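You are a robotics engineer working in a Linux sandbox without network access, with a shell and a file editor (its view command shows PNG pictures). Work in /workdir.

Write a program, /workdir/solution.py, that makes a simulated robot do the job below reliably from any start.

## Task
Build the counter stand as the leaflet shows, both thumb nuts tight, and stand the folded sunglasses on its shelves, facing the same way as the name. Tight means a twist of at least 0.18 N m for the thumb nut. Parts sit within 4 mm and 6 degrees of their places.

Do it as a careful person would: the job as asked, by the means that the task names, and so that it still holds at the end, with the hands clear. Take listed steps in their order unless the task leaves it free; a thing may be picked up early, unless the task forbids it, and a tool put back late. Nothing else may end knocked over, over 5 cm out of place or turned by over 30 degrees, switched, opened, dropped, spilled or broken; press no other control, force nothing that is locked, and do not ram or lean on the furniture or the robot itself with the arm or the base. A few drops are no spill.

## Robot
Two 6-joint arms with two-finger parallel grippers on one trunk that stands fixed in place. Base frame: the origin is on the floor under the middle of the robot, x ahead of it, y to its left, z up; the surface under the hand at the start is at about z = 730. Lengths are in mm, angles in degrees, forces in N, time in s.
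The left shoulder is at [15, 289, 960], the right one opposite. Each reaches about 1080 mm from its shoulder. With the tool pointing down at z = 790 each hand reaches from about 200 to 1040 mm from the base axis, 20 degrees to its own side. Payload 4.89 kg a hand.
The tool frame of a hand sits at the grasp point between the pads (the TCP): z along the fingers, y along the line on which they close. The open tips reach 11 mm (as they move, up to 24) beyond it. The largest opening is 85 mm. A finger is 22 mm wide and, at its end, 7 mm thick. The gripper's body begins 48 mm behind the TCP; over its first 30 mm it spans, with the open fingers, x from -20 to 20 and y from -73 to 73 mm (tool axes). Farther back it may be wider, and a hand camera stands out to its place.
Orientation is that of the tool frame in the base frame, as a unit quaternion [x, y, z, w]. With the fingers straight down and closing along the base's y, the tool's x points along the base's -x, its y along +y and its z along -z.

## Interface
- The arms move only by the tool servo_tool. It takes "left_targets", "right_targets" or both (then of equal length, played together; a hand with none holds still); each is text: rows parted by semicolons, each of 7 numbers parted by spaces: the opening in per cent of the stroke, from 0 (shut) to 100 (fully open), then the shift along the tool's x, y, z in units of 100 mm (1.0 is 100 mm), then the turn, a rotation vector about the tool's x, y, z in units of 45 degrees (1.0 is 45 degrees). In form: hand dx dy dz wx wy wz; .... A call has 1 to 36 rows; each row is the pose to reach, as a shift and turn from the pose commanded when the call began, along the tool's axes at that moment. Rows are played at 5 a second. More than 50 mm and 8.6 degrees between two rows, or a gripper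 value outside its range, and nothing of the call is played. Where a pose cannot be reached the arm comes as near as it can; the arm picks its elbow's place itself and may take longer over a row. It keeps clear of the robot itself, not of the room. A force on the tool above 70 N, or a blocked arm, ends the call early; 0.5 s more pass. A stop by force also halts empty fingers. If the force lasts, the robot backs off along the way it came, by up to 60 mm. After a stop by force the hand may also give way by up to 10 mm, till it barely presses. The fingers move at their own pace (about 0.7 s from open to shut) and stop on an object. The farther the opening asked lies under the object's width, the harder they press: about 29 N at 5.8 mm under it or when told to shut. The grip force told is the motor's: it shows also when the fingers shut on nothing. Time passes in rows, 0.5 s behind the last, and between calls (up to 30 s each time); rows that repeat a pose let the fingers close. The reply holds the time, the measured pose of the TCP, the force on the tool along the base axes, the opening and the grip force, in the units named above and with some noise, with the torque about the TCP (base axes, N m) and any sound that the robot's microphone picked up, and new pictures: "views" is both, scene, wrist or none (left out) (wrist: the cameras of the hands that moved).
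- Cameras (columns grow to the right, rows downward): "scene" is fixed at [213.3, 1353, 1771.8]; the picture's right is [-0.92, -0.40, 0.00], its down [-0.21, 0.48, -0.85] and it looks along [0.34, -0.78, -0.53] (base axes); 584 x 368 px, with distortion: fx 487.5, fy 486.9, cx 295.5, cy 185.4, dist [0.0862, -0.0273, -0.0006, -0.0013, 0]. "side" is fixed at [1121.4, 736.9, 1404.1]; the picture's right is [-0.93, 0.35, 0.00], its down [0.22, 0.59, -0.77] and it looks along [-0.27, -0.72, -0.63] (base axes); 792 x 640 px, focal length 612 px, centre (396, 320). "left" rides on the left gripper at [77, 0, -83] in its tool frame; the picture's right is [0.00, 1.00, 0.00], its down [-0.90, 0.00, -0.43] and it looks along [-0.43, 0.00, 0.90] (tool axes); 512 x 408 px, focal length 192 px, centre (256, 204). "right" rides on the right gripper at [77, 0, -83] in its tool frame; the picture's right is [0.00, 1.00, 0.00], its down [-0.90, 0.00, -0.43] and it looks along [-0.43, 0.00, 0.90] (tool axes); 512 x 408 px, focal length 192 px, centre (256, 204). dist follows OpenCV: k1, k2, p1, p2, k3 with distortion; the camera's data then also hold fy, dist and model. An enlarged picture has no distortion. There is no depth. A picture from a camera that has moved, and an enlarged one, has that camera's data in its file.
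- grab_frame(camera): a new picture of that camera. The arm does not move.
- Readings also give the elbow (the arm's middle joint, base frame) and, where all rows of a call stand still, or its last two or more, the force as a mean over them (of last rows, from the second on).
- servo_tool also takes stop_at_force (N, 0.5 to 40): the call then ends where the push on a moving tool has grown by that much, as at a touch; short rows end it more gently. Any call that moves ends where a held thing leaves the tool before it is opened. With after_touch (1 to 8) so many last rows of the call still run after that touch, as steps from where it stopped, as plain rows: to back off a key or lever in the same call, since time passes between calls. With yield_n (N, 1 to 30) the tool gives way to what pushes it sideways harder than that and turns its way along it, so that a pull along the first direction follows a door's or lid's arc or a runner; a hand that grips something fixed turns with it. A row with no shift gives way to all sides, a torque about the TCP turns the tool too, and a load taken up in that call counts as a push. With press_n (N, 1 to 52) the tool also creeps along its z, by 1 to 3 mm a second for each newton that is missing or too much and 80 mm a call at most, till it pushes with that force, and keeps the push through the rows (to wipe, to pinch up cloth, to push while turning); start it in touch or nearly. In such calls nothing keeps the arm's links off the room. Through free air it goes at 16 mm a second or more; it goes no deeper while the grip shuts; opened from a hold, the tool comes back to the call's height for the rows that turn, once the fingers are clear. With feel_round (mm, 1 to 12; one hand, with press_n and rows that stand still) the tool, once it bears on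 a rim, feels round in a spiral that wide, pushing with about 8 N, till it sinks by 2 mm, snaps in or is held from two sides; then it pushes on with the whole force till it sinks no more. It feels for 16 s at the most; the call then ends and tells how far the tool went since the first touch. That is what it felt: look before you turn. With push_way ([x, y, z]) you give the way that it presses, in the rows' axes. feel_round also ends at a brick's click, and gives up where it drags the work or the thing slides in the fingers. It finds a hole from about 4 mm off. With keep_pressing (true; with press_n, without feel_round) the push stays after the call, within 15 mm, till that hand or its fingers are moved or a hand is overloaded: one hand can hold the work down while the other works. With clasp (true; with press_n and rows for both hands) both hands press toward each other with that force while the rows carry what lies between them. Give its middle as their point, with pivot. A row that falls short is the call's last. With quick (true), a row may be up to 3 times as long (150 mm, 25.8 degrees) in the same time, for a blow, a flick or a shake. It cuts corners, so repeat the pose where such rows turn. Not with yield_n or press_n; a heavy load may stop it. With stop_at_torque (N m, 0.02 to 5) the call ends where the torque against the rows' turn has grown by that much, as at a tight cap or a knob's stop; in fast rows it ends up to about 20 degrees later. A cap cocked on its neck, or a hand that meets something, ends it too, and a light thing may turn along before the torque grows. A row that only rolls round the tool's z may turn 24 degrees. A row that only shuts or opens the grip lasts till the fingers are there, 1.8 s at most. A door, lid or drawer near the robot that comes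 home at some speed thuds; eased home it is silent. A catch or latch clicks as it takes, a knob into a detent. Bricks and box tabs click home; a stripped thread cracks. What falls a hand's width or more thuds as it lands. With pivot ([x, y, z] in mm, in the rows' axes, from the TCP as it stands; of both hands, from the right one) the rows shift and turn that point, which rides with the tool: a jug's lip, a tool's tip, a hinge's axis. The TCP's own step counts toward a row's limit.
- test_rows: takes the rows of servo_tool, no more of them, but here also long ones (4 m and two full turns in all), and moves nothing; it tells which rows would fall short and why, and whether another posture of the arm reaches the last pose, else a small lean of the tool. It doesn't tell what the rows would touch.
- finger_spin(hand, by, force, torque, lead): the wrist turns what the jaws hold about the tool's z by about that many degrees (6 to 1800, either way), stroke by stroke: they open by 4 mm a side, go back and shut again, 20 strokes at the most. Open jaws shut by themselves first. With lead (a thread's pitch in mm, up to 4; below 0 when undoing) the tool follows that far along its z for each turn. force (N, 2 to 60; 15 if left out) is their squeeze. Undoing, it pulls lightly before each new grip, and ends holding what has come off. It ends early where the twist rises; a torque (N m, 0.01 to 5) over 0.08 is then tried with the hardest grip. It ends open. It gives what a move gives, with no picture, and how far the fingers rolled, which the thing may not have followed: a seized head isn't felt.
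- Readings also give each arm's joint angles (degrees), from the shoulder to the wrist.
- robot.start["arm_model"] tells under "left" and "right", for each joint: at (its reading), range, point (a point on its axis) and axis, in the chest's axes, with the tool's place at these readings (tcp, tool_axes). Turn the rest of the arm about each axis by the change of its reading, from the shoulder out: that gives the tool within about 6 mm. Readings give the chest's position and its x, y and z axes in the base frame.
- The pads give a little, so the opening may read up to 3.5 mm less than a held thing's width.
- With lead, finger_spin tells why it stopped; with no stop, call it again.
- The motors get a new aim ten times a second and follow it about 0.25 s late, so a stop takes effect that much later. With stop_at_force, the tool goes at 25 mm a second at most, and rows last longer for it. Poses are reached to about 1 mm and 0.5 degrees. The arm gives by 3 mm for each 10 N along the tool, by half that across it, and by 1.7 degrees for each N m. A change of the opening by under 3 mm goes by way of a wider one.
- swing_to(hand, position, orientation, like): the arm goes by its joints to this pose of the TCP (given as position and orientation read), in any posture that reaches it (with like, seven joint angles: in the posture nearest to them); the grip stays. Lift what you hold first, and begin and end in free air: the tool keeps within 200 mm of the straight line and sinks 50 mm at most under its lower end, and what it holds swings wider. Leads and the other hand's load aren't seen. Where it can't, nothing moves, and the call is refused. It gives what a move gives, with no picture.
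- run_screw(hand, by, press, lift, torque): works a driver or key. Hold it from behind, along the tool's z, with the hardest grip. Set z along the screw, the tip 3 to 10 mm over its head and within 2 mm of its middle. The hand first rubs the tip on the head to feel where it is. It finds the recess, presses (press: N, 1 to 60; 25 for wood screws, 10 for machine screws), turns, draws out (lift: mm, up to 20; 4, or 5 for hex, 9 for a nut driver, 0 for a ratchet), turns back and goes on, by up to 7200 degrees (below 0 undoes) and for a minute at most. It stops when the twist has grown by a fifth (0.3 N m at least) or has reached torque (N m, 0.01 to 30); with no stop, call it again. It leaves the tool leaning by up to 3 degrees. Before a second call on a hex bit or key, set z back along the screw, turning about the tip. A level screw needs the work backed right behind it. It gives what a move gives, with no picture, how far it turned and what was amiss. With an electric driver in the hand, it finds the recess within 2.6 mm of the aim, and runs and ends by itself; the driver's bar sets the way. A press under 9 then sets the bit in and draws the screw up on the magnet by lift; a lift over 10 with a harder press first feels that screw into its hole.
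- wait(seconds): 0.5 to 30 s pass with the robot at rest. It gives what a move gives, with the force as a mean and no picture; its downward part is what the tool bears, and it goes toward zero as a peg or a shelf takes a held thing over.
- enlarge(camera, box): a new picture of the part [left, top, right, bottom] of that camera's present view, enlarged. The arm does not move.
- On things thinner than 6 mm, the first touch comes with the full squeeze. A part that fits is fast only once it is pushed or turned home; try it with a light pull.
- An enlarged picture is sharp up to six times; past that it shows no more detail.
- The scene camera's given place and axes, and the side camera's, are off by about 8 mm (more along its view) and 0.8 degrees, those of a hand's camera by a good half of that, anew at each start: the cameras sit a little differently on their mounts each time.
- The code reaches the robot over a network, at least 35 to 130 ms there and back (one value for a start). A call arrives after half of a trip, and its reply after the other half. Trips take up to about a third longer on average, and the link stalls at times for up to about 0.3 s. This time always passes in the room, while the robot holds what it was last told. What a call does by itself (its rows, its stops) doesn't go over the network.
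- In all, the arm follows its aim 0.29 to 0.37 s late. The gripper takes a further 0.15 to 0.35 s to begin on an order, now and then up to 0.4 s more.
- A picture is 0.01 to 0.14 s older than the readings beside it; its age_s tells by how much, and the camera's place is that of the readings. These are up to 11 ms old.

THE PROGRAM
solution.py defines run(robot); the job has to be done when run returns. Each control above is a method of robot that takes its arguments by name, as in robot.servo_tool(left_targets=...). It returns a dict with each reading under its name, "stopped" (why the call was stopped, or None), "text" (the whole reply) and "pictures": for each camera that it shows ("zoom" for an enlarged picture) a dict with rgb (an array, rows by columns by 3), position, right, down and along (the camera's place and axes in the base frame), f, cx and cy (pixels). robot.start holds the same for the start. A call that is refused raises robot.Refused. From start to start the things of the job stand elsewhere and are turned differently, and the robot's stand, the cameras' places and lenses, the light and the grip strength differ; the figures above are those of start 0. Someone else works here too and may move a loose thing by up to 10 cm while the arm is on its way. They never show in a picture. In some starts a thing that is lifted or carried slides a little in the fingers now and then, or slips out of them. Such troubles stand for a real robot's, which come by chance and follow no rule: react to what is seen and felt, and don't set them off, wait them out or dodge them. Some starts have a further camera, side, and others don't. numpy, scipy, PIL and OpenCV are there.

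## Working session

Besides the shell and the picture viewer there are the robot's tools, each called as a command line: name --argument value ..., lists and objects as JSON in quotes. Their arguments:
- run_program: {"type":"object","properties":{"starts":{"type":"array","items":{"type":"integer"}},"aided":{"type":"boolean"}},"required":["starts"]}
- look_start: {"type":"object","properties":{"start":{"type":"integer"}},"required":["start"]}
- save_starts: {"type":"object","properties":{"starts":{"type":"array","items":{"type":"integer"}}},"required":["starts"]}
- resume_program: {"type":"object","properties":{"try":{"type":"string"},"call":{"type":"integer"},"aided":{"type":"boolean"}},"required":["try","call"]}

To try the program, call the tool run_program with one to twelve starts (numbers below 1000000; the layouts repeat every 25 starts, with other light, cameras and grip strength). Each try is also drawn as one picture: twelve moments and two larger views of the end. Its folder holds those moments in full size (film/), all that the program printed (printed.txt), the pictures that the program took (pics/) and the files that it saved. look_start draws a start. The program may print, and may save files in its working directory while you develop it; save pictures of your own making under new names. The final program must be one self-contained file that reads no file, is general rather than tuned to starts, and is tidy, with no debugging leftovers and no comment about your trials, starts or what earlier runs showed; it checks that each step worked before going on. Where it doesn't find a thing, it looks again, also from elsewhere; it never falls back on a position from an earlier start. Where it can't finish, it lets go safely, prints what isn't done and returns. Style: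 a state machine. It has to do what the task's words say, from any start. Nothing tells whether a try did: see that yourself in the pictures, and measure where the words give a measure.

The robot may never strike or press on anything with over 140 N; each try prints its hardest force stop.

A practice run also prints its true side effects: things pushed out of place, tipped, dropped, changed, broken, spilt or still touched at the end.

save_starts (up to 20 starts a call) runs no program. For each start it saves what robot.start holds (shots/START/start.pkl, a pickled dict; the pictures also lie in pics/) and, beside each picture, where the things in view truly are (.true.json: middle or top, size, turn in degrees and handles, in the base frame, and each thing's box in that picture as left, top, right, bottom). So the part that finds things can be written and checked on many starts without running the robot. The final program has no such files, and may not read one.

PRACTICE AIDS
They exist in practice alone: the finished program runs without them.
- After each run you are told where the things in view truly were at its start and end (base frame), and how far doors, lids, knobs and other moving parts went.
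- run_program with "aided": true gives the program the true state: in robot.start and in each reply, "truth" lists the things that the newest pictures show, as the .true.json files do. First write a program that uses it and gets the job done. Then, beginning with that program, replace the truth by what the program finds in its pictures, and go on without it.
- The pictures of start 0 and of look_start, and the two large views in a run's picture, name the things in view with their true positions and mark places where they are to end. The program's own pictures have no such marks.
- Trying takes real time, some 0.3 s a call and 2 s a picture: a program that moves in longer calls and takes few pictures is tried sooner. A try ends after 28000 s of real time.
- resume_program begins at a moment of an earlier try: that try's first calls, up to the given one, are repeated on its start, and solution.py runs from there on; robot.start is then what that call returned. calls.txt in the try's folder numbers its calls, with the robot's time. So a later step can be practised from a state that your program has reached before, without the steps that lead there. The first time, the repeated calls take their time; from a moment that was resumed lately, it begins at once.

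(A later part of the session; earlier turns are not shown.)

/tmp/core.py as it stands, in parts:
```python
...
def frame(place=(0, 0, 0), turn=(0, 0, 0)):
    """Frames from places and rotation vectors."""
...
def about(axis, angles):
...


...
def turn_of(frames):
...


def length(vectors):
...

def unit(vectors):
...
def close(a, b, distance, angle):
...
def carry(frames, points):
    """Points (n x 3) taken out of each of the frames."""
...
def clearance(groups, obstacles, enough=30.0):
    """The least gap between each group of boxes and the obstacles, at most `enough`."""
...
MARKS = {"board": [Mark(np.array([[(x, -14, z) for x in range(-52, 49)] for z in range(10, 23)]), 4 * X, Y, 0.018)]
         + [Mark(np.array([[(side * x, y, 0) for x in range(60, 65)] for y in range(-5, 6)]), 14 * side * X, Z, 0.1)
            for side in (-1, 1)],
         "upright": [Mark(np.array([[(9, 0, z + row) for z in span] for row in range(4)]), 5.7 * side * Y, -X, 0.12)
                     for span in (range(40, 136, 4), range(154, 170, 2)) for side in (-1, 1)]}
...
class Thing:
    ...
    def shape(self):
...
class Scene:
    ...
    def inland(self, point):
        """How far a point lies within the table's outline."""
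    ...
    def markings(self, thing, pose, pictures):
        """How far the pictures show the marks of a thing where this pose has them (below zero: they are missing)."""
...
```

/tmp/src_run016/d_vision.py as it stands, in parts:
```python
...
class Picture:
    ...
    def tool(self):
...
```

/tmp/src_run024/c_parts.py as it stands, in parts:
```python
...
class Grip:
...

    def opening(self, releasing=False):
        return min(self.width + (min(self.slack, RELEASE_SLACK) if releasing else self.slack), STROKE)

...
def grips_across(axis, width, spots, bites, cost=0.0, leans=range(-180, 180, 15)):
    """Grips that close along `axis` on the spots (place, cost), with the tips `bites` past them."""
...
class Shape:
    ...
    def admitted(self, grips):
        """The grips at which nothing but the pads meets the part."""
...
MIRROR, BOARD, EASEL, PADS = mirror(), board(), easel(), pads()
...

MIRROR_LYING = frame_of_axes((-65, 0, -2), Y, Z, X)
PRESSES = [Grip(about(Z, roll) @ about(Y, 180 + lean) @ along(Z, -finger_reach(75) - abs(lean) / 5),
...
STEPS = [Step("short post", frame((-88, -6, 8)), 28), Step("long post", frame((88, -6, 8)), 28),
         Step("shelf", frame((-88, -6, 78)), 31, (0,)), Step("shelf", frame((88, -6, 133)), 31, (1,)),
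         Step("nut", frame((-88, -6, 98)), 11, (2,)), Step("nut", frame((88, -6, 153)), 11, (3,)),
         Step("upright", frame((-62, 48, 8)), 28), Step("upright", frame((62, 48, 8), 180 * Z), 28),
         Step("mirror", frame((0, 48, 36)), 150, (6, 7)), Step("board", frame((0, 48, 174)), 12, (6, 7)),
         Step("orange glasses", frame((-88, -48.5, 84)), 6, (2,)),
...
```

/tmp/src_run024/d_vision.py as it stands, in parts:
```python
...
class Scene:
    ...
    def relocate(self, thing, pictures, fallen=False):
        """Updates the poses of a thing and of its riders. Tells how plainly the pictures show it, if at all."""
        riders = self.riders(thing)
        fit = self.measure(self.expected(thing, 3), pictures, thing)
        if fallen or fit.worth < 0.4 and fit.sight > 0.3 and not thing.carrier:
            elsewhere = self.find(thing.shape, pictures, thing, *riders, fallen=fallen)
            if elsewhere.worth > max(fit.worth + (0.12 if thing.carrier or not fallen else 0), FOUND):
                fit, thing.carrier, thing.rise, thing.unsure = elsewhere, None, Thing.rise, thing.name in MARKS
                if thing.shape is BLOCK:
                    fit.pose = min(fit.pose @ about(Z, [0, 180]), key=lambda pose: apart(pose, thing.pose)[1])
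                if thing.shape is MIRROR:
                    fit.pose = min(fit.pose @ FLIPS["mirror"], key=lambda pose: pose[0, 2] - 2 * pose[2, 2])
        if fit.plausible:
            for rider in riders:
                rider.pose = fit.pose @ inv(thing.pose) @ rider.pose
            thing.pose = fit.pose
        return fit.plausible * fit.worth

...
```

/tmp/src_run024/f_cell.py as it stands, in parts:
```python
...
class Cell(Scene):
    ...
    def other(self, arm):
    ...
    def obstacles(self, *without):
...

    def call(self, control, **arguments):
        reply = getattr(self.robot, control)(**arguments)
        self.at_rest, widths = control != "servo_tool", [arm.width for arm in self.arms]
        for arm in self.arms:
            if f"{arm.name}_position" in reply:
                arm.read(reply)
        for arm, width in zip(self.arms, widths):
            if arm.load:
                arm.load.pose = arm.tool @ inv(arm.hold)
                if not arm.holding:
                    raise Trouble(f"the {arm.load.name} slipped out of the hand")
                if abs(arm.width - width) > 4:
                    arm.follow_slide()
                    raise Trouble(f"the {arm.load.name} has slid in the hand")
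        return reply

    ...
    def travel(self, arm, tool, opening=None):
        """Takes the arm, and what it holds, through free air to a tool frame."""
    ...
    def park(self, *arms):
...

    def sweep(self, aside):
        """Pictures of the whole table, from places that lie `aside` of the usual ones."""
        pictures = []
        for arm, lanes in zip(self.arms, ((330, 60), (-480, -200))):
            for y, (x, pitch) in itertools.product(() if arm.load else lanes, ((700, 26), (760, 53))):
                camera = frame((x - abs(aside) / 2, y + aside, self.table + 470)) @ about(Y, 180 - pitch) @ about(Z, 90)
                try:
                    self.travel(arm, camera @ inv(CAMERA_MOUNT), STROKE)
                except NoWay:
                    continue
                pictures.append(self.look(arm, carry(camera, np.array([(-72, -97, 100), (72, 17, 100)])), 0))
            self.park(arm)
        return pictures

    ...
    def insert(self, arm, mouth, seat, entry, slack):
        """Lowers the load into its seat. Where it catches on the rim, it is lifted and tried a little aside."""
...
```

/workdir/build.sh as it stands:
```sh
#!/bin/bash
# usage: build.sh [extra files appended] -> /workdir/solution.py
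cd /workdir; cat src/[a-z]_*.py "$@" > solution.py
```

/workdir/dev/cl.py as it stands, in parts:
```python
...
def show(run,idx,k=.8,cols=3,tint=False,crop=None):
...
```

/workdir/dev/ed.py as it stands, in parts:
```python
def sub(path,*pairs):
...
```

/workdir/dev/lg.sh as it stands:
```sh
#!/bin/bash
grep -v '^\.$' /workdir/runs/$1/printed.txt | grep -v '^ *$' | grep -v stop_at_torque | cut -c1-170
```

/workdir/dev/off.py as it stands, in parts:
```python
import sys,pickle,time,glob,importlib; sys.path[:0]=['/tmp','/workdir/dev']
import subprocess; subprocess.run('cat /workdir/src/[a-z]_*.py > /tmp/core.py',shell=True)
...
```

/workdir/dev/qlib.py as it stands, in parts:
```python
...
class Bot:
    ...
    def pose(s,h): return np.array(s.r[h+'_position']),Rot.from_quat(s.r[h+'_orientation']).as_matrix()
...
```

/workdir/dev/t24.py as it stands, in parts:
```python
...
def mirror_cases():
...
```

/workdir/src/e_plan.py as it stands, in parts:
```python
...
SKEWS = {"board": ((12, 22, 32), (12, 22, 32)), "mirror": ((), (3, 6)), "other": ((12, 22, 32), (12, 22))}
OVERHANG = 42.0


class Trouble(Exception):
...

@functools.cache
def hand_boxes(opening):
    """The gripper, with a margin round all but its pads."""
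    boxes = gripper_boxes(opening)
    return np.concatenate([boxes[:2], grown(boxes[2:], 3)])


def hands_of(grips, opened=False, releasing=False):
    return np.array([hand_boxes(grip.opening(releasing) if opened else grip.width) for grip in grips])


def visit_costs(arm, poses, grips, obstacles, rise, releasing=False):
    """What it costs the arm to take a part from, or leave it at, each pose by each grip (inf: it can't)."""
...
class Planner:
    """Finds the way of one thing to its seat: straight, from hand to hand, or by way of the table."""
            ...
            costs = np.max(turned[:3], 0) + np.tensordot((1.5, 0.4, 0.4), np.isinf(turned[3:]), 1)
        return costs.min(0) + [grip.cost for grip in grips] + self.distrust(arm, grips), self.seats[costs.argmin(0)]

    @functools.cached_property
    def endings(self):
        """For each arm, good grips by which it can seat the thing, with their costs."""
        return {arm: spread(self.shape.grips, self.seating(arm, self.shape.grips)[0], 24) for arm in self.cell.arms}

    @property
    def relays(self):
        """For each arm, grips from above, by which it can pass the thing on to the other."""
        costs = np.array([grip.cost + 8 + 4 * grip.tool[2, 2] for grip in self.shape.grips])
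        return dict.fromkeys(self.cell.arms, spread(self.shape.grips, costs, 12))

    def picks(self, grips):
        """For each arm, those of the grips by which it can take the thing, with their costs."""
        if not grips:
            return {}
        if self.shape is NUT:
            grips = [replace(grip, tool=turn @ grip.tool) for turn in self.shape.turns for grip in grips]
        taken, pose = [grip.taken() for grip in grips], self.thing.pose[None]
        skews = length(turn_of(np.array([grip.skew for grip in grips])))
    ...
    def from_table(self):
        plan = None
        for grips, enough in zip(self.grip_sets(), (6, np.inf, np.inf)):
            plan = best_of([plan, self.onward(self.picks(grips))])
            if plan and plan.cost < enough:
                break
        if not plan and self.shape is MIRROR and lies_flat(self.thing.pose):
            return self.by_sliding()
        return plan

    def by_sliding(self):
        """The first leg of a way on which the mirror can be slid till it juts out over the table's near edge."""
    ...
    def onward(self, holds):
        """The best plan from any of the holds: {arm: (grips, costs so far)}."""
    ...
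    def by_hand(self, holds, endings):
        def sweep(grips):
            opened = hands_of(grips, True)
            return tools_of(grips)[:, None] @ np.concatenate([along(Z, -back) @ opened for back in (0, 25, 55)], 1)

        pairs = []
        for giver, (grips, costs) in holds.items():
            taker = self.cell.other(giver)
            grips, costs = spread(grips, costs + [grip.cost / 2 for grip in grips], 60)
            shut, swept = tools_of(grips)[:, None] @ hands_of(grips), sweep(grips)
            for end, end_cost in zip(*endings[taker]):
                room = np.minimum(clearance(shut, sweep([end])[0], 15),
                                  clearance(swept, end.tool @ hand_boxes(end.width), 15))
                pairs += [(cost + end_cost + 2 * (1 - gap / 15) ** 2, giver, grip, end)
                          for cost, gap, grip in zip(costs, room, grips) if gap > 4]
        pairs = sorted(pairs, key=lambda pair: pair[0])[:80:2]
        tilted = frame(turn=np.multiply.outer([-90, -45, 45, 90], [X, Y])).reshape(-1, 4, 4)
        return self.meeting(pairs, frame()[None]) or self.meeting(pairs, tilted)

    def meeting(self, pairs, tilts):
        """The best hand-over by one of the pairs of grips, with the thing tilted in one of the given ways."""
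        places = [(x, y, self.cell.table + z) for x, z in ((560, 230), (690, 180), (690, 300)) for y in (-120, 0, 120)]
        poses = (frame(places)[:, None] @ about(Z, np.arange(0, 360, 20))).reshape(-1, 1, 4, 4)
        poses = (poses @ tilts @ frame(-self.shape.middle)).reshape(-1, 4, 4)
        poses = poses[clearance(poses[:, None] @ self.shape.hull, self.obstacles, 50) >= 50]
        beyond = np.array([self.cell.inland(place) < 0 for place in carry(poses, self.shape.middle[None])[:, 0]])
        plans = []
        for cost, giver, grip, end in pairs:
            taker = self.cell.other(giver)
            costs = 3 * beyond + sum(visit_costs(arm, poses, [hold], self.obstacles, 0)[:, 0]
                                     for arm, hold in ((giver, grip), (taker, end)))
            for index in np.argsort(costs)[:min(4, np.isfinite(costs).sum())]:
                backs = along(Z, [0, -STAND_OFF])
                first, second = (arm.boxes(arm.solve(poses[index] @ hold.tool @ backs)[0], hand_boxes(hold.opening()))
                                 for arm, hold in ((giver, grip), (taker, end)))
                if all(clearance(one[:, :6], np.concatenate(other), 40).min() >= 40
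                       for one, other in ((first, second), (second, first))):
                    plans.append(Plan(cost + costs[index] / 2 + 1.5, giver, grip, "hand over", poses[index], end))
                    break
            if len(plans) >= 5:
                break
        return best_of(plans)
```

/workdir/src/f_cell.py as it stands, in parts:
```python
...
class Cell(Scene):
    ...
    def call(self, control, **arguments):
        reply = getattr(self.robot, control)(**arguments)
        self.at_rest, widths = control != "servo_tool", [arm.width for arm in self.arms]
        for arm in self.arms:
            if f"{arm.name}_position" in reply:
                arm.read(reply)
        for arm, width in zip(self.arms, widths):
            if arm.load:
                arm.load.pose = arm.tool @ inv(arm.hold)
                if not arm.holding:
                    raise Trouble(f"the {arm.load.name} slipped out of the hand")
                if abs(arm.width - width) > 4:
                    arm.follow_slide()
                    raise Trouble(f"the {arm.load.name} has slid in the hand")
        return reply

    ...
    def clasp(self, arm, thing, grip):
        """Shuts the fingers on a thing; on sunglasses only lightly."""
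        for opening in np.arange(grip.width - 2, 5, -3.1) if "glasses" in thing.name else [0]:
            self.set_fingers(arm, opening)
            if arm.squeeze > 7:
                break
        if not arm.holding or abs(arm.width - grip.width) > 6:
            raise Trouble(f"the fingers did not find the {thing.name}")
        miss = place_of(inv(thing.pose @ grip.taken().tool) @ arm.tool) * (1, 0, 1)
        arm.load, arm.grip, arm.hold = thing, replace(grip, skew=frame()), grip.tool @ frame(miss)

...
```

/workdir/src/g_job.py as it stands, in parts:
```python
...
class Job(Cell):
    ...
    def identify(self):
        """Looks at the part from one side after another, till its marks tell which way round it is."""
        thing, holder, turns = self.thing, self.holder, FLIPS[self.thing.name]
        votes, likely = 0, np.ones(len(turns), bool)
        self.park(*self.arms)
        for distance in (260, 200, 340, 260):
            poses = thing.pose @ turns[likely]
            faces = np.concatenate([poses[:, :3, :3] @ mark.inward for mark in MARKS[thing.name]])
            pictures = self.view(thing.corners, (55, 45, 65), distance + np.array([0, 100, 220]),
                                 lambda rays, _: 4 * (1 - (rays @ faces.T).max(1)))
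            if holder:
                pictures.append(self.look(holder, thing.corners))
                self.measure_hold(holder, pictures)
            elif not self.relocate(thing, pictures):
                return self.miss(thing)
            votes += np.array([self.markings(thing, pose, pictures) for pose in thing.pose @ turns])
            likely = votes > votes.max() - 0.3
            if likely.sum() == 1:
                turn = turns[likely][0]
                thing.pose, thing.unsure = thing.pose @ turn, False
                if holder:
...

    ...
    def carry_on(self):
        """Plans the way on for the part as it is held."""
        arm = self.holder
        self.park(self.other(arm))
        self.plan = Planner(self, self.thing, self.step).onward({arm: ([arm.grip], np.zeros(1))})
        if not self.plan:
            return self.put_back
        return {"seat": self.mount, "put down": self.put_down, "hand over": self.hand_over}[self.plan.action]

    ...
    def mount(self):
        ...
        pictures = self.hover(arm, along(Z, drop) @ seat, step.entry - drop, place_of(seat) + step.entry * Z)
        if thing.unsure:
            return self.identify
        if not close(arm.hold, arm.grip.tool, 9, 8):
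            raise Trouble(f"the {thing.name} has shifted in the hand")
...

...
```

```bash
cd /workdir; cp -r src /tmp/src_run026; cat > /tmp/e1.py <<'EOF'
import sys; sys.path.insert(0,'/workdir/dev')
from ed import sub
sub('src/e_plan.py',
('''        places = [(x, y, self.cell.table + z) for x, z in ((560, 230), (690, 180), (690, 300)) for y in (-120, 0, 120)]
        poses = (frame(places)[:, None] @ about(Z, np.arange(0, 360, 20))).reshape(-1, 1, 4, 4)
        poses = (poses @ tilts @ frame(-self.shape.middle)).reshape(-1, 4, 4)
        poses = poses[clearance(poses[:, None] @ self.shape.hull, self.obstacles, 50) >= 50]
        beyond = np.array([self.cell.inland(place) < 0 for place in carry(poses, self.shape.middle[None])[:, 0]])
        plans = []
''','''        poses, beyond = self.cell.free_air(self.thing, tilts)
        plans = []
'''))
sub('src/f_cell.py',
('''    def call(self, control, **arguments):
''','''    def free_air(self, thing, tilts):
        """Poses for the thing in free air between the arms, and which of them lie beyond the table's edge."""
        places = [(x, y, self.table + z) for x, z in ((560, 230), (690, 180), (690, 300)) for y in (-120, 0, 120)]
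        poses = (frame(places)[:, None] @ about(Z, np.arange(0, 360, 20))).reshape(-1, 1, 4, 4)
        poses = (poses @ tilts @ frame(-thing.shape.middle)).reshape(-1, 4, 4)
        poses = poses[clearance(poses[:, None] @ thing.shape.hull, self.obstacles(thing), 50) >= 50]
        return poses, np.array([self.inland(place) < 0 for place in carry(poses, thing.shape.middle[None])[:, 0]])

    def call(self, control, **arguments):
'''),
('''    def sweep(self, aside):
''','''    def show(self, arm, inward):
        """Holds the load with one of its faces, given by its inward normal, turned toward the other arm."""
        poses, beyond = self.free_air(arm.load, frame())
        costs = visit_costs(arm, poses, [arm.grip], self.obstacles(arm.load), 0)[:, 0] + 3 * beyond
        costs -= 4 * poses[:, :3, :3] @ inward @ (0.6, 0.8 * arm.side, 0)
        if np.isfinite(costs).any():
            self.travel(arm, poses[costs.argmin()] @ arm.hold)

    def sweep(self, aside):
'''))
sub('src/g_job.py',
('''        votes, likely = 0, np.ones(len(turns), bool)
        self.park(*self.arms)
        for distance in (260, 200, 340, 260):
            poses = thing.pose @ turns[likely]
            faces = np.concatenate([poses[:, :3, :3] @ mark.inward for mark in MARKS[thing.name]])
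''','''        marks, votes, likely = MARKS[thing.name], np.zeros(len(turns)), np.ones(len(turns), bool)
        self.park(*self.arms)
        for distance in (260, 200, 260, 340, 200):
            if holder:
                self.show(holder, turns[votes.argmax(), :3, :3] @ marks[0].inward)
            faces = np.concatenate([(thing.pose @ turns[likely])[:, :3, :3] @ mark.inward for mark in marks])
'''),
('''            votes += np.array([self.markings(thing, pose, pictures) for pose in thing.pose @ turns])
''','''            votes += [self.markings(thing, pose, pictures) for pose in thing.pose @ turns]
'''))
EOF
python3 /tmp/e1.py; sed -n 1,60p dev/off.py
```

```text
import sys,pickle,time,glob,importlib; sys.path[:0]=['/tmp','/workdir/dev']
import subprocess; subprocess.run('cat /workdir/src/[a-z]_*.py > /tmp/core.py',shell=True)
t0=time.time()
from core import *
print('import %.1f'%(time.time()-t0))
import core
from lay import layout,get
np.set_printoptions(precision=2,suppress=True,linewidth=170)
def tpose(t):
    T=frame([*t['centre'][:2],t['foot_top_z'][0]],[0,0,t['yaw']])
    return T@frame((0,21,0)) if 'shelf' in t['name'] else T
SH={'concrete foot':FOOT,'drilled block':BLOCK,'grooved upright':UPRIGHT,'long maple post':LONG_POST,'short maple post':SHORT_POST,'mirror panel':MIRROR,'name board':BOARD,'sample sunglasses':SHAPES['white glasses'],'small shelf':SHELF,'thumb nut':NUT}
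NM={'concrete foot':'foot','drilled block':'block','grooved upright':'upright','long maple post':'long post','short maple post':'short post','mirror panel':'mirror','name board':'board','small shelf':'shelf','thumb nut':'nut'}
def from_truth(L):
    return [Thing(NM.get(t['name']) or ('orange glasses' if t['size'][2]==44 else 'white glasses'),tpose(t)) for t in L if t['name'] in SH]
def things(s):
    W=from_truth(layout(s))
    if not any(t.name=='block' for t in W):
        lp=[t for t in W if t.name=='long post'][0]; W.append(Thing('block',lp.pose@frame((-45,71.5,-6))))
    b=[t for t in W if t.name=='block'][0]
    for t in W:
        if t.name in('upright','mirror','short post','long post'): t.carrier,t.rise=b,26
    return W
def start(s): return pickle.load(open(f'/workdir/shots/{s}/start.pkl','rb'))
if __name__=='__main__':
    for n in 'FOOT BLOCK SHORT_POST LONG_POST UPRIGHT SHELF NUT MIRROR BOARD WHITE_GLASSES EASEL'.split():
        S=getattr(core,n); print(n,len(S.edges),len(S.faces),len(S.grips))
    for s in range(25):
        W=things(s); print(s,len(W),' '.join('%s(%d,%d|%d)'%(t.name[:3],*t.pose[:2,3],turn_of(t.pose)[2]) for t in W if t.name in('foot','block','board','shelf','nut','orange glasses','white glasses')))
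```

```bash
cd /workdir; cat > /tmp/e2.py <<'EOF'
import sys; sys.path.insert(0,'/workdir/dev')
from ed import sub
sub('src/e_plan.py',
('''OVERHANG = 42.0
''','''OVERHANG = 42.0
TILTS = frame(turn=[0 * Z, *np.kron([[-90], [-45], [45], [90]], [X, Y])])
'''),
('''        tilted = frame(turn=np.multiply.outer([-90, -45, 45, 90], [X, Y])).reshape(-1, 4, 4)
        return self.meeting(pairs, frame()[None]) or self.meeting(pairs, tilted)
''','''        return self.meeting(pairs, TILTS[:1]) or self.meeting(pairs, TILTS[1:])
'''),
('''            return self.by_sliding()
''','''            return self.onward(self.picks(mirror_levers())) or self.by_sliding()
'''))
sub('src/c_parts.py',
('''MIRROR_LYING = ''','''@functools.cache
def mirror_levers():
    """Grips that come at a slant to the edges of a lying mirror, and lever it square as they lift it."""
    spots = [*itertools.product((-50, 50), [0], range(13, 130, 26)), *itertools.product(range(-46, 47, 23), [0], (8, 122))]
    grips = grips_across(Y, 4, [(np.array(spot), 0) for spot in spots], [6])
    return MIRROR.admitted([
        replace(grip, slack=22, skew=frame(grip.spot, tilt * grip.tool[:3, 0]) @ frame(-grip.spot))
        for grip in grips if unit(MIRROR.middle - grip.spot) @ grip.tool[:3, 2] > 0.3
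        for tilt in (-40, -32, -20, 0, 20, 32, 40)])


MIRROR_LYING = '''))
sub('src/d_vision.py',
('''key=lambda pose: pose[0, 2] - 2 * pose[2, 2])
''','''key=lambda pose: pose[0, 2] - 2 * pose[2, 2])
                    thing.rise = 90
'''))
sub('src/f_cell.py',
('''        poses, beyond = self.free_air(arm.load, frame())
''','''        poses, beyond = self.free_air(arm.load, TILTS)
'''),
('''inward @ (0.6, 0.8 * arm.side, 0)
''','''inward @ (0.5, 0.7 * arm.side, -0.5)
'''),
('''                if abs(arm.width - width) > 4:
''','''                if abs(arm.width - arm.grip.width) > abs(width - arm.grip.width) + 4:
'''),
('''        if not arm.holding or abs(arm.width - grip.width) > 6:
''','''        if not arm.holding or not -6 < arm.width - grip.width < max(6, grip.slant / 3):
'''))
sub('src/c_parts.py',
('''    def opening(self, releasing=False):
''','''    @property
    def slant(self):
        return length(turn_of(self.skew))

    def opening(self, releasing=False):
'''))
sub('src/g_job.py',
('''        arm = self.holder
        self.park(self.other(arm))
        self.plan = Planner''','''        arm = self.holder
        if self.thing.unsure:
            return self.identify
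        self.park(self.other(arm))
        self.plan = Planner'''),
('''        if thing.unsure:
            return self.identify
        if not close(arm.hold''','''        if not close(arm.hold'''))
EOF
python3 /tmp/e2.py; ./build.sh dev/log.py; cat > dev/t25.py <<'EOF'
from t24 import mirror_cases
from t6 import *
t0=time.time(); print(len(mirror_levers()),time.time()-t0, TILTS.shape)
for run,c,m in mirror_cases():
    m.rise=90; t0=time.time()
    P=Planner(c,m,STEPS[8]); p=P.from_table()
    print(run,carry(m.pose,MIRROR.middle[None])[0],'slope %.0f'%np.degrees(np.arccos(abs(m.pose[2,1]))),p and (p.action,p.arm.name,round(p.cost,1),p.grip.spot,round(p.grip.slant)),'%.0fs'%(time.time()-t0),flush=True)
EOF
cd dev; python3 t25.py
```

```text
import 2.0
2016 0.3289179801940918 (9, 4, 4)
021_start11 [913.3  98.3 752.2] slope 17 ('hand over', 'left', np.float64(6.6), array([50,  0, 39]), 32) 2s
021_start43 [623.  272.8 732. ] slope 0 ('hand over', 'right', np.float64(8.7), (-44, 0, 116), 0) 1s
021_start7 [752.  322.5 749.3] slope 16 ('hand over', 'left', np.float64(11.5), array([-46,   0, 122]), 32) 4s
026_start325 [ 702.7 -235.5  788.5] slope 90 ('seat', 'right', np.float64(1.1), (0, 0, 116), 0) 0s
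026_start328 [804.4  85.9 759. ] slope 20 ('hand over', 'left', np.float64(6.7), array([ 50,   0, 117]), 20) 3s
026_start331 [968.1 204.9 732. ] slope 0 ('slide', 'left', np.float64(603.2), (0, 0, 0), 0) 2s
026_start337 [961.4  53.8 752.7] slope 17 ('hand over', 'left', np.float64(13.5), array([-23,   0,   8]), 40) 4s
026_start340 [867.2 237.2 758. ] slope 0 ('hand over', 'left', np.float64(9.8), array([-50,   0,  39]), 32) 1s
026_start344 [863.3 181.3 768.2] slope 0 ('hand over', 'left', np.float64(7.1), array([50,  0, 39]), 32) 3s
026_start347 [829.8  71.3 751.7] slope 26 None 5s
```

```bash
cd /workdir; ./build.sh dev/log.py dev/drop.py; echo >> solution.py; echo 'KEEP=[0,1,6,7,8]; DROPS=[8]' >> solution.py; python3 -c "import solution"
```

```text
(no output)
```

run_program --starts '[328,337,340,344]' --aided true

```text
start 328: the program ran to its end; ended at 610 s after 249 calls; force stops 0; side effects: none; picture: runs/027_start328/film.png
truly, at the start (base frame, mm): concrete foot middle [852.0, -107.0, 748.0], turned -90.0 degrees; short maple post middle [779.0, 290.0, 787.0], turned -95.0 degrees; small shelf middle [761.0, -425.0, 740.0], turned -175.0 degrees; sample sunglasses middle [703.0, -25.0, 752.0], turned -104.0 degrees; long maple post middle [770.0, 200.0, 814.0], turned -95.0 degrees; small shelf middle [1024.0, -129.0, 740.0], turned 39.0 degrees; sample sunglasses middle [665.0, -204.0, 751.0], turned -121.0 degrees; grooved upright middle [853.0, 283.0, 825.0], turned -95.0 degrees; grooved upright middle [845.0, 193.0, 825.0], turned 85.0 degrees; mirror panel middle [927.0, 231.0, 801.0], turned -95.0 degrees; name board middle [1049.0, -285.0, 746.0], turned 4.0 degrees; thumb nut middle [745.0, -242.0, 738.0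], turned 127.0 degrees; thumb nut middle [841.0, -333.0, 738.0], turned -108.0 degrees; white sample sunglasses right temple middle [675.0, -214.0, 756.0], turned to 87.6 degrees (shut 88.0, open 0.0); white sample sunglasses left temple middle [674.0, -205.0, 756.0], turned to 88.0 degrees (shut 88.0, open 0.0); orange sample sunglasses left temple middle [713.0, -24.0, 757.0], turned to 88.0 degrees (shut 88.0, open 0.0)
truly, at the end (base frame, mm): concrete foot middle [852.0, -107.0, 748.0], turned -90.0 degrees; short maple post middle [845.0, -19.0, 789.0], turned -180.0 degrees; small shelf middle [761.0, -425.0, 740.0], turned -175.0 degrees; sample sunglasses middle [703.0, -25.0, 752.0], turned -104.0 degrees; long maple post middle [847.0, -195.0, 816.0], turned -90.0 degrees; small shelf middle [1024.0, -129.0, 740.0], turned 39.0 degrees; sample sunglasses middle [665.0, -204.0, 751.0], turned -121.0 degrees; grooved upright middle [900.0, -44.0, 827.0], turned -90.0 degrees; grooved upright middle [901.0, -168.0, 827.0], turned 90.0 degrees; mirror panel middle [675.0, 306.0, 732.0], turned -178.0 degrees; name board middle [1049.0, -285.0, 746.0], turned 4.0 degrees; thumb nut middle [745.0, -242.0, 738.0], turned 127.0 degrees; thumb nut middle [841.0, -333.0, 738.0], turned -108.0 degrees
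truly, parts that move: white sample sunglasses right temple turns from 88 (shut) to 0 (open) degrees: 87.6 at the start, 87.6 to 87.6 on the way, 87.6 at the end; white sample sunglasses left temple turns from 88 (shut) to 0 (open) degrees: 88 at the start, 88 to 88 on the way, 88 at the end; orange sample sunglasses left temple turns from 88 (shut) to 0 (open) degrees: 88 at the start, 88 to 88 on the way, 88 at the end; orange sample sunglasses right temple turns from 88 (shut) to 0 (open) degrees: 87.6 at the start, 87.6 to 87.6 on the way, 87.6 at the end
                                                                                                                                                                                                                                                                                                                                                                                                                                                                                                                                                                                                                                                                                                                                                                                                                                                                                                                                                                                                                                                                                                                                                                                                                                                                                                                                                                                                                                                                                                                                                                                                                                                                                                                                                                                                                                                                                                         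                                                                                                                                                                                                                                                                                                                                                    
t=610 done 11/12 rss 213 cpu 233
268 mount: the upright has shifted in the hand
268 recover upright
390 DROP mirror at [726.1 129.2 846.9]
391 hand_over heard: thud
391 hand_over: the mirror slipped out of the hand
391 recover mirror
396 search mirror
454 search mirror
532 search mirror
610 give_up mirror
610 recover mirror

start 337: the program ran to its end; ended at 594 s after 281 calls; force stops 0; side effects: none; picture: runs/027_start337/film.png
truly, at the start (base frame, mm): concrete foot middle [846.0, 35.0, 748.0], turned -89.0 degrees; short maple post middle [701.0, 360.0, 787.0], turned -70.0 degrees; small shelf middle [751.0, -281.0, 740.0], turned 71.0 degrees; sample sunglasses middle [697.0, 101.0, 752.0], turned -110.0 degrees; long maple post middle [732.0, 275.0, 814.0], turned -70.0 degrees; small shelf middle [938.0, -301.0, 740.0], turned -96.0 degrees; sample sunglasses middle [636.0, -98.0, 751.0], turned -94.0 degrees; grooved upright middle [772.0, 385.0, 825.0], turned -70.0 degrees; grooved upright middle [803.0, 301.0, 825.0], turned 110.0 degrees; mirror panel middle [861.0, 370.0, 801.0], turned -70.0 degrees; name board middle [1103.0, -280.0, 746.0], turned -56.0 degrees; thumb nut middle [640.0, -319.0, 738.0], turned -57.0 degrees; thumb nut middle [866.0, -365.0, 738.0], turned 95.0 degrees; orange sample sunglasses left temple middle [707.0, 101.0, 757.0], turned to 88.0 degrees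 (shut 88.0, open 0.0); drilled block middle [784.0, 342.0, 743.0], turned -70.0 degrees; orange sample sunglasses right temple middle [709.0, 92.0, 757.0], turned to 87.6 degrees (shut 88.0, open 0.0)
truly, at the end (base frame, mm): concrete foot middle [846.0, 35.0, 748.0], turned -89.0 degrees; short maple post middle [839.0, 123.0, 789.0], turned -89.0 degrees; small shelf middle [751.0, -281.0, 740.0], turned 71.0 degrees; sample sunglasses middle [697.0, 101.0, 752.0], turned -110.0 degrees; long maple post middle [841.0, -53.0, 816.0], turned -89.0 degrees; small shelf middle [938.0, -301.0, 740.0], turned -96.0 degrees; sample sunglasses middle [636.0, -98.0, 751.0], turned -94.0 degrees; grooved upright middle [894.0, 97.0, 827.0], turned -89.0 degrees; grooved upright middle [895.0, -27.0, 827.0], turned 91.0 degrees; mirror panel middle [894.0, 34.0, 831.0], turned 91.0 degrees; name board middle [1103.0, -280.0, 746.0], turned -56.0 degrees; thumb nut middle [640.0, -319.0, 738.0], turned -57.0 degrees; thumb nut middle [866.0, -365.0, 738.0], turned 95.0 degrees
truly, parts that move: orange sample sunglasses left temple turns from 88 (shut) to 0 (open) degrees: 88 at the start, 88 to 88 on the way, 88 at the end; orange sample sunglasses right temple turns from 88 (shut) to 0 (open) degrees: 87.6 at the start, 87.6 to 87.6 on the way, 87.6 at the end; white sample sunglasses right temple turns from 88 (shut) to 0 (open) degrees: 87.6 at the start, 87.6 to 87.6 on the way, 87.6 at the end; white sample sunglasses left temple turns from 88 (shut) to 0 (open) degrees: 88 at the start, 88 to 88 on the way, 88 at the end
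                                                                                                                                                                                                                                                                                                                                                                                                                                                                                                                                                                                                                                                                                                                                                                                                                                                                                                                                                                                                                                                                                                                                                                                                                                                                                                                                                                                                                                                                                                                                                                                                                                                                                                                                                                                                                                                                                                                                                                                                                                                                                                                                                                                                                                                                                                                                                                                                                   
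t=594 done 5/12 rss 218 cpu 152
347 DROP mirror at [846.1 305.2 917.1]
348 mount heard: thud
348 mount: the mirror slipped out of the hand
348 recover mirror
354 search mirror

start 340: the program ran to its end; ended at 582 s after 256 calls; force stops 0; side effects: none; picture: runs/027_start340/film.png
truly, at the start (base frame, mm): concrete foot middle [893.0, -100.0, 748.0], turned -78.0 degrees; short maple post middle [697.0, 288.0, 787.0], turned -93.0 degrees; small shelf middle [765.0, -440.0, 740.0], turned -58.0 degrees; sample sunglasses middle [733.0, 62.0, 752.0], turned -77.0 degrees; long maple post middle [692.0, 199.0, 814.0], turned -93.0 degrees; small shelf middle [951.0, -414.0, 740.0], turned -105.0 degrees; sample sunglasses middle [678.0, -145.0, 751.0], turned -130.0 degrees; grooved upright middle [772.0, 284.0, 825.0], turned -93.0 degrees; grooved upright middle [767.0, 195.0, 825.0], turned 87.0 degrees; mirror panel middle [848.0, 235.0, 801.0], turned -93.0 degrees; name board middle [1099.0, -220.0, 746.0], turned -156.0 degrees; thumb nut middle [725.0, -268.0, 738.0], turned -16.0 degrees; thumb nut middle [673.0, -311.0, 738.0], turned 138.0 degrees; orange sample sunglasses left temple middle [741.0, 68.0, 757.0], turned to 88.0 degrees (shut 88.0, open 0.0); orange sample sunglasses right temple middle [747.0, 62.0, 757.0], turned to 87.6 degrees (shut 88.0, open 0.0); drilled block middle [766.0, 240.0, 743.0], turned -93.0 degrees
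truly, at the end (base frame, mm): concrete foot middle [893.0, -100.0, 748.0], turned -78.0 degrees; short maple post middle [868.0, -15.0, 789.0], turned -168.0 degrees; small shelf middle [765.0, -440.0, 740.0], turned -58.0 degrees; sample sunglasses middle [733.0, 62.0, 752.0], turned -77.0 degrees; long maple post middle [906.0, -187.0, 816.0], turned -78.0 degrees; small shelf middle [951.0, -414.0, 740.0], turned -105.0 degrees; sample sunglasses middle [678.0, -145.0, 751.0], turned -130.0 degrees; grooved upright middle [927.0, -29.0, 827.0], turned -77.0 degrees; grooved upright middle [953.0, -150.0, 827.0], turned 102.0 degrees; mirror panel middle [940.0, -90.0, 831.0], turned -78.0 degrees; name board middle [1099.0, -220.0, 746.0], turned -156.0 degrees; thumb nut middle [725.0, -268.0, 738.0], turned -16.0 degrees; thumb nut middle [673.0, -311.0, 738.0], turned 138.0 degrees
truly, parts that move: orange sample sunglasses left temple turns from 88 (shut) to 0 (open) degrees: 88 at the start, 88 to 88 on the way, 88 at the end; orange sample sunglasses right temple turns from 88 (shut) to 0 (open) degrees: 87.6 at the start, 87.6 to 87.6 on the way, 87.6 at the end; white sample sunglasses right temple turns from 88 (shut) to 0 (open) degrees: 87.6 at the start, 87.6 to 87.6 on the way, 87.6 at the end; white sample sunglasses left temple turns from 88 (shut) to 0 (open) degrees: 88 at the start, 88 to 88 on the way, 88 at the end
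                                                                                                                                                                                                                                                                                                                                                                                                                                                                                                                                                                                                                                                                                                                                                                                                                                                                                                                                                                                                                                                                                                                                                                                                                                                                                                                                                                                                                                                                                                                                                                                                                                                                                                                                                                                                                                                                                                                                                                                                                                                                                                                                                                                                                                                                                                                                                                                                                
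t=582 done 5/12 rss 214 cpu 149
380 DROP mirror at [ 914.3  -75.1 1048.2]
382 mount heard: thud
382 mount: the mirror slipped out of the hand
382 recover mirror
387 search mirror

start 344: the program ran to its end; ended at 746 s after 353 calls; force stops 0; side effects: none; picture: runs/027_start344/film.png
truly, at the start (base frame, mm): concrete foot middle [825.0, 22.0, 748.0], turned -92.0 degrees; short maple post middle [719.0, 422.0, 787.0], turned -114.0 degrees; small shelf middle [1002.0, -97.0, 740.0], turned 12.0 degrees; sample sunglasses middle [699.0, 84.0, 752.0], turned -97.0 degrees; long maple post middle [682.0, 340.0, 814.0], turned -114.0 degrees; small shelf middle [1047.0, -292.0, 740.0], turned 90.0 degrees; sample sunglasses middle [669.0, -126.0, 751.0], turned -127.0 degrees; grooved upright middle [787.0, 391.0, 825.0], turned -114.0 degrees; grooved upright middle [750.0, 309.0, 825.0], turned 66.0 degrees; mirror panel middle [840.0, 318.0, 801.0], turned -114.0 degrees; name board middle [921.0, -334.0, 746.0], turned 127.0 degrees; thumb nut middle [640.0, 147.0, 738.0], turned -128.0 degrees; thumb nut middle [788.0, -266.0, 738.0], turned -108.0 degrees; orange sample sunglasses left temple middle [709.0, 86.0, 757.0], turned to 88.0 degrees (shut 88.0, open 0.0); orange sample sunglasses right temple middle [713.0, 78.0, 757.0], turned to 87.6 degrees (shut 88.0, open 0.0); white sample sunglasses right temple middle [678.0, -138.0, 756.0], turned to 87.6 degrees (shut 88.0, open 0.0)
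truly, at the end (base frame, mm): concrete foot middle [825.0, 22.0, 748.0], turned -92.0 degrees; short maple post middle [822.0, 111.0, 789.0], turned -92.0 degrees; small shelf middle [1002.0, -97.0, 740.0], turned 12.0 degrees; sample sunglasses middle [699.0, 84.0, 752.0], turned -97.0 degrees; long maple post middle [816.0, -66.0, 816.0], turned 178.0 degrees; small shelf middle [1047.0, -292.0, 740.0], turned 90.0 degrees; sample sunglasses middle [669.0, -126.0, 751.0], turned -127.0 degrees; grooved upright middle [876.0, 83.0, 827.0], turned -92.0 degrees; grooved upright middle [870.0, -41.0, 827.0], turned 88.0 degrees; mirror panel middle [858.0, 38.0, 831.0], turned -92.0 degrees; name board middle [921.0, -334.0, 746.0], turned 127.0 degrees; thumb nut middle [640.0, 147.0, 738.0], turned -128.0 degrees; thumb nut middle [788.0, -266.0, 738.0], turned -108.0 degrees
truly, parts that move: orange sample sunglasses left temple turns from 88 (shut) to 0 (open) degrees: 88 at the start, 88 to 88 on the way, 88 at the end; orange sample sunglasses right temple turns from 88 (shut) to 0 (open) degrees: 87.6 at the start, 87.6 to 87.6 on the way, 87.6 at the end; white sample sunglasses right temple turns from 88 (shut) to 0 (open) degrees: 87.6 at the start, 87.6 to 87.6 on the way, 87.6 at the end; white sample sunglasses left temple turns from 88 (shut) to 0 (open) degrees: 88 at the start, 88 to 88 on the way, 88 at the end
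                                                                                                                                                                                                                                                                                                                                                                                                                                                                                                                                                                                                                                                                                                                                                                                                                                                                                                                                                                                                                                                                                                                                                                                                                                                                                                                                                                                                                                                                                                                                                                                                                                                                                                                                                                                                            
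t=746 done 11/12 rss 214 cpu 178
365 DROP mirror at [831.5  45.9 957.1]
366 mount heard: thud
366 mount: the mirror slipped out of the hand
366 recover mirror
371 search mirror
473 take: the mirror is no longer between the fingers
473 recover mirror
500 take: the fingers did not find the mirror
500 recover mirror
522 take: the fingers did not find the mirror
522 recover mirror
548 take: the fingers did not find the mirror
548 recover mirror
569 take: the fingers did not find the mirror
569 recover mirror
601 take: the fingers did not find the mirror
601 recover mirror
626 take: the fingers did not find the mirror
626 recover mirror
657 take: the fingers did not find the mirror
657 recover mirror
680 take: the mirror is no longer between the fingers
```

```bash
cd /workdir; for s in 328 337 340; do echo "== $s"; bash dev/lg.sh 027_start$s | awk '/slipped/{c=1} c' | grep -v 'measure \(foot\|block\|upright\)' | cut -c1-160 | head -42; done
```

```text
== 328
hand_over: the mirror slipped out of the hand
 391 RECOVER mirror
 396 SEARCH mirror
     #68 measure mirror q0.38 a-0.34 s0.14 shift [ 0.  0. -0.] [-0.   0.   0.1] | true [-252.3   74.9  -68.9] yaw -83 tilt 90
     #69 find mirror q0.70 a0.82 s2.59 at [679.  240.2 732. ] up [0. 1. 0.] | true [-1.3  0.8  0. ] yaw -0 tilt 90
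     #70 measure mirror q0.67 a0.70 s5.12 shift [ 0.  -0.1  0. ] [-0.   0.   0.1] | true [-1.3  1.   0. ] yaw -1 tilt 90
     #71 find mirror q0.63 a0.72 s5.13 at [678. 240. 732.] up [0. 1. 0.] | true [-0.1  1.   0. ] yaw -1 tilt 90
the mirror is out of reach where it was seen
 454 SEARCH mirror
     #74 measure mirror q0.69 a0.72 s2.72 shift [ 1.  -0.7  0. ] [ 0.   0.  -0.5] | true [-1.1  1.7  0. ] yaw -0 tilt 90
     #75 find mirror q0.69 a0.72 s2.72 at [678.3 239.3 732. ] up [0. 1. 0.] | true [-1.1  1.7  0. ] yaw 0 tilt 90
     #76 measure mirror q0.69 a0.66 s5.24 shift [-0.   0.2  0. ] [-0.   0.   0.3] | true [-1.1  1.5  0. ] yaw -0 tilt 90
     #77 find mirror q0.68 a0.69 s5.25 at [677.7 239.5 732. ] up [0. 1. 0.] | true [0.  1.5 0. ] yaw -0 tilt 90
the mirror is out of reach where it was seen
 532 SEARCH mirror
     #80 measure mirror q0.69 a0.70 s2.70 shift [1.2 0.2 0. ] [-0.   0.  -0.4] | true [-1.2  1.3  0. ] yaw -0 tilt 90
     #81 find mirror q0.69 a0.70 s2.70 at [678.3 239.8 732. ] up [0. 1. 0.] | true [-1.2  1.3  0. ] yaw 0 tilt 90
     #82 measure mirror q0.73 a0.67 s5.24 shift [-0.9  0.2  0. ] [ 0.  -0.   0.4] | true [-0.2  1.1  0. ] yaw -0 tilt 90
     #83 find mirror q0.73 a0.67 s5.24 at [677.8 239.8 732. ] up [0. 1. 0.] | true [-0.2  1.2  0. ] yaw -0 tilt 90
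 610 GIVE_UP mirror
 610 RECOVER mirror
Not done: mirror
t=610 done 11/12 rss 213 cpu 233
268 mount: the upright has shifted in the hand
268 recover upright
390 DROP mirror at [726.1 129.2 846.9]
391 hand_over heard: thud
391 hand_over: the mirror slipped out of the hand
391 recover mirror
396 search mirror
454 search mirror
532 search mirror
610 give_up mirror
610 recover mirror
== 337
mount: the mirror slipped out of the hand
 348 RECOVER mirror
 354 SEARCH mirror
     #66 measure mirror q0.31 a-0.24 s1.01 shift [-0.  -1.3 -0.4] [ 6.3 -0.1  0.3] | true [ 79.6 241.  -84.3] yaw 9 tilt 102
     #67 find mirror q0.79 a0.52 s2.41 at [906.2 266.1 758.4] up [-0.   1.  -0.2] | true [-1.7 -0.3  2.3] yaw -179 tilt 102
     #68 measure mirror q0.76 a0.48 s4.74 shift [-0.2  0.2  0. ] [-0.   0.   0.3] | true [-1.4 -0.5  2.3] yaw -180 tilt 102
     #69 find mirror q0.79 a0.50 s4.75 at [905.2 265.1 759.8] up [ 0.   1.  -0.2] | true [-0.6  0.1  0.8] yaw -180 tilt 102
     plan mirror left hand over 17.8 spot [-23   0 122] w 4 skew 40 lean 0 cpu 4
 418 APPROACH mirror
     #70 measure mirror q0.96 a0.63 s0.91 shift [2.5 0.1 0. ] [ 0.  -0.  -0.1] | true [-3.1  0.   0.8] yaw -180 tilt 102
 453 TAKE mirror
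     #71 measure mirror q0.90 a0.51 s0.68 shift [-0.6 -0.   0. ] [-0.   0.   0.1] | true [-2.4  0.1  0.8] yaw -180 tilt 102
     clasp w 13.0 23.8 F [-2.1 -0.3  2.6]
     plan mirror left hand over 13.9 spot [-23   0 122] w 4 skew 0 lean 0 cpu 1
 466 HAND_OVER mirror
     #72 measure mirror q0.79 a0.57 s0.83 shift [-0.8 -0.   2.1] [-0.1  2.6  0. ] | true [-0.1 -0.3  1. ] yaw 180 tilt 177
     #73 measure mirror q0.79 a0.56 s0.83 shift [-0.9 -0.   2.1] [-0.   2.7  0. ] | true [-0.1 -0.3  1. ] yaw -180 tilt 177
     clasp w 3.8 20.3 F [-0.9  0.7 -0.4]
     plan mirror right hand over 8.4 spot (32, 0, 124) w 4 skew 0 lean 50 cpu 2
 506 HAND_OVER mirror
     #74 measure mirror q0.85 a0.61 s0.92 shift [-0.1 -0.1 -1. ] [-0.3 -0.4  0. ] | true [-0.   0.1  0.6] yaw -180 tilt 179
     #75 measure mirror q0.88 a0.62 s0.92 shift [ 1.7 -0.2 -3.7] [-0.3 -1.9  0. ] | true [ 0.2  1.7 -0.8] yaw -180 tilt 179
     clasp w 4.1 20.6 F [ 1.9  0.4 -0.2]
     plan mirror left seat 6.0 spot (0, 0, 116) w 4 skew 0 lean 45 cpu 2
 537 MOUNT mirror
     #76 measure mirror q0.75 a0.28 s1.57 shift [-4.4 -0.1  2.5] [-0.3  0.8 -0. ] | true [ 0.2 -2.   0.4] yaw -179 tilt 179
     #77 measure mirror q0.75 a0.28 s1.57 shift [-4.4 -0.1  2.5] [-0.3  0.8 -0. ] | true [ 0.2 -2.   0.4] yaw -179 tilt 179
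 563 RELEASE mirror
     #80 measure mirror q0.86 a0.54 s1.12 shift [-0.  -0.  -1.5] [-0.1  0.   0.1] | true [-0.4 -1.   1.6] yaw -180 tilt 180
     plan mirror left seat 6.0 spot (0, 0, 116) w 4 skew 0 lean 45 cpu 0
 572 INSPECT mirror
     #81 measure short post q0.92 a0.79 s1.28 shift [ 0.2 -0.1 -0. ] [ 0.  -0.2  0.2] | true [-0.1  0.6  0.2] yaw -0 tilt 0
     #82 measure long post q0.94 a0.85 s1.44 shift [-0.2 -0.6  0. ] [-0.2  0.2 -0.5] | true [ 0.1  0.1 -0.2] yaw 0 tilt 0
     #85 measure mirror q0.68 a0.50 s0.67 shift [-0.  -0.   0.2] [ 0.1 -0.1 -0. ] | true [-0.3 -1.1  1.3] yaw -180 tilt 180
The stand is built and the sunglasses stand on it.
t=594 done 5/12 rss 218 cpu 152
347 DROP mirror at [846.1 305.2 917.1]
348 mount heard: thud
348 mount: the mirror slipped out of the hand
348 recover mirror
354 search mirror
== 340
mount: the mirror slipped out of the hand
 382 RECOVER mirror
 387 SEARCH mirror
     #67 measure mirror q0.30 a-0.21 s0.66 shift [-0. -0. -0.] [ 0.1  0.1 -0.4] | true [-83.8  -6.3 -62.9] yaw 1 tilt 90
     #68 find mirror q0.81 a0.72 s2.42 at [920.2 -80.9 768.1] up [0. 1. 0.] | true [-0.9 -0.6 -0.1] yaw 0 tilt 90
     #69 measure mirror q0.73 a0.57 s4.95 shift [-1.2  0.4  0. ] [ 0. -0. -0.] | true [ 0.3 -1.  -0.1] yaw 0 tilt 90
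     #70 find mirror q0.73 a0.57 s4.95 at [919.1 -80.6 768.1] up [0. 1. 0.] | true [ 0.3 -1.  -0.1] yaw 0 tilt 90
     plan mirror right hand over 17.7 spot [ 46   0 122] w 4 skew 32 lean 15 cpu 3
 450 APPROACH mirror
     #71 measure mirror q0.81 a0.32 s0.80 shift [-0.3 -1.8  0. ] [ 0.  -0.   0.2] | true [ 0.6  0.8 -0.1] yaw 0 tilt 90
     #72 find mirror q0.00 a0.00 s0.00 at [0. 0. 0.] up [0. 0. 1.] | true [856. -96. 703.] yaw -77 tilt 90
 483 TAKE mirror
     #73 measure mirror q0.89 a0.45 s0.60 shift [-3.9 -0.3  0. ] [-0.  0. -0.] | true [ 4.5  1.1 -0.1] yaw 0 tilt 90
     clasp w 11.6 31.8 F [ 0.8 -0.9  3.2]
     plan mirror right hand over 14.0 spot [ 46   0 122] w 4 skew 0 lean 15 cpu 1
 496 HAND_OVER mirror
     #74 measure mirror q0.94 a0.76 s0.87 shift [-0.5 -0.1  1.3] [ 0.  -0.5  0.1] | true [-0.8  0.8 -1.3] yaw 0 tilt 1
     #75 measure mirror q0.94 a0.76 s0.87 shift [-0.4 -0.1  1.4] [ 0.  -0.5  0.1] | true [-0.8  0.9 -1.2] yaw 0 tilt 1
     clasp w 3.9 27.7 F [-0.7 -0.5  1.3]
     plan mirror left seat 12.2 spot (0, 0, 116) w 4 skew 0 lean 60 cpu 1
 525 MOUNT mirror
     #76 measure mirror q0.82 a0.31 s1.53 shift [-0.8 -0.1 -0.2] [ 0.1 -0.7  0.3] | true [ 0.1 -0.9  0. ] yaw 0 tilt 1
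     #77 measure mirror q0.82 a0.31 s1.53 shift [-0.9 -0.1 -0.2] [ 0.1 -0.7  0.4] | true [ 0.1 -0.9  0. ] yaw 0 tilt 1
 549 RELEASE mirror
     #80 measure mirror q0.89 a0.43 s0.94 shift [0.  1.  0.4] [ 0.5 -0.5 -0.7] | true [-0.4 -0.9 -0.4] yaw 0 tilt 0
     plan mirror left seat 12.2 spot (0, 0, 116) w 4 skew 0 lean 60 cpu 0
 559 INSPECT mirror
     #81 measure short post q0.92 a0.73 s1.29 shift [-0.1 -0.2  0.6] [ 0.1  0.1 -0.3] | true [ 0.1  0.2 -0.2] yaw -90 tilt 0
     #82 measure long post q0.92 a0.78 s1.45 shift [-1.   0.1  0. ] [-0.1  0.3  0.8] | true [ 0.2 -0.8 -0.1] yaw -0 tilt 0
     #85 measure mirror q0.96 a0.53 s0.74 shift [-0.  -0.2 -0.3] [-0.1  0.2  0.2] | true [-0.3 -0.7 -0.1] yaw 0 tilt 0
The stand is built and the sunglasses stand on it.
t=582 done 5/12 rss 214 cpu 149
380 DROP mirror at [ 914.3  -75.1 1048.2]
382 mount heard: thud
382 mount: the mirror slipped out of the hand
382 recover mirror
387 search mirror
```

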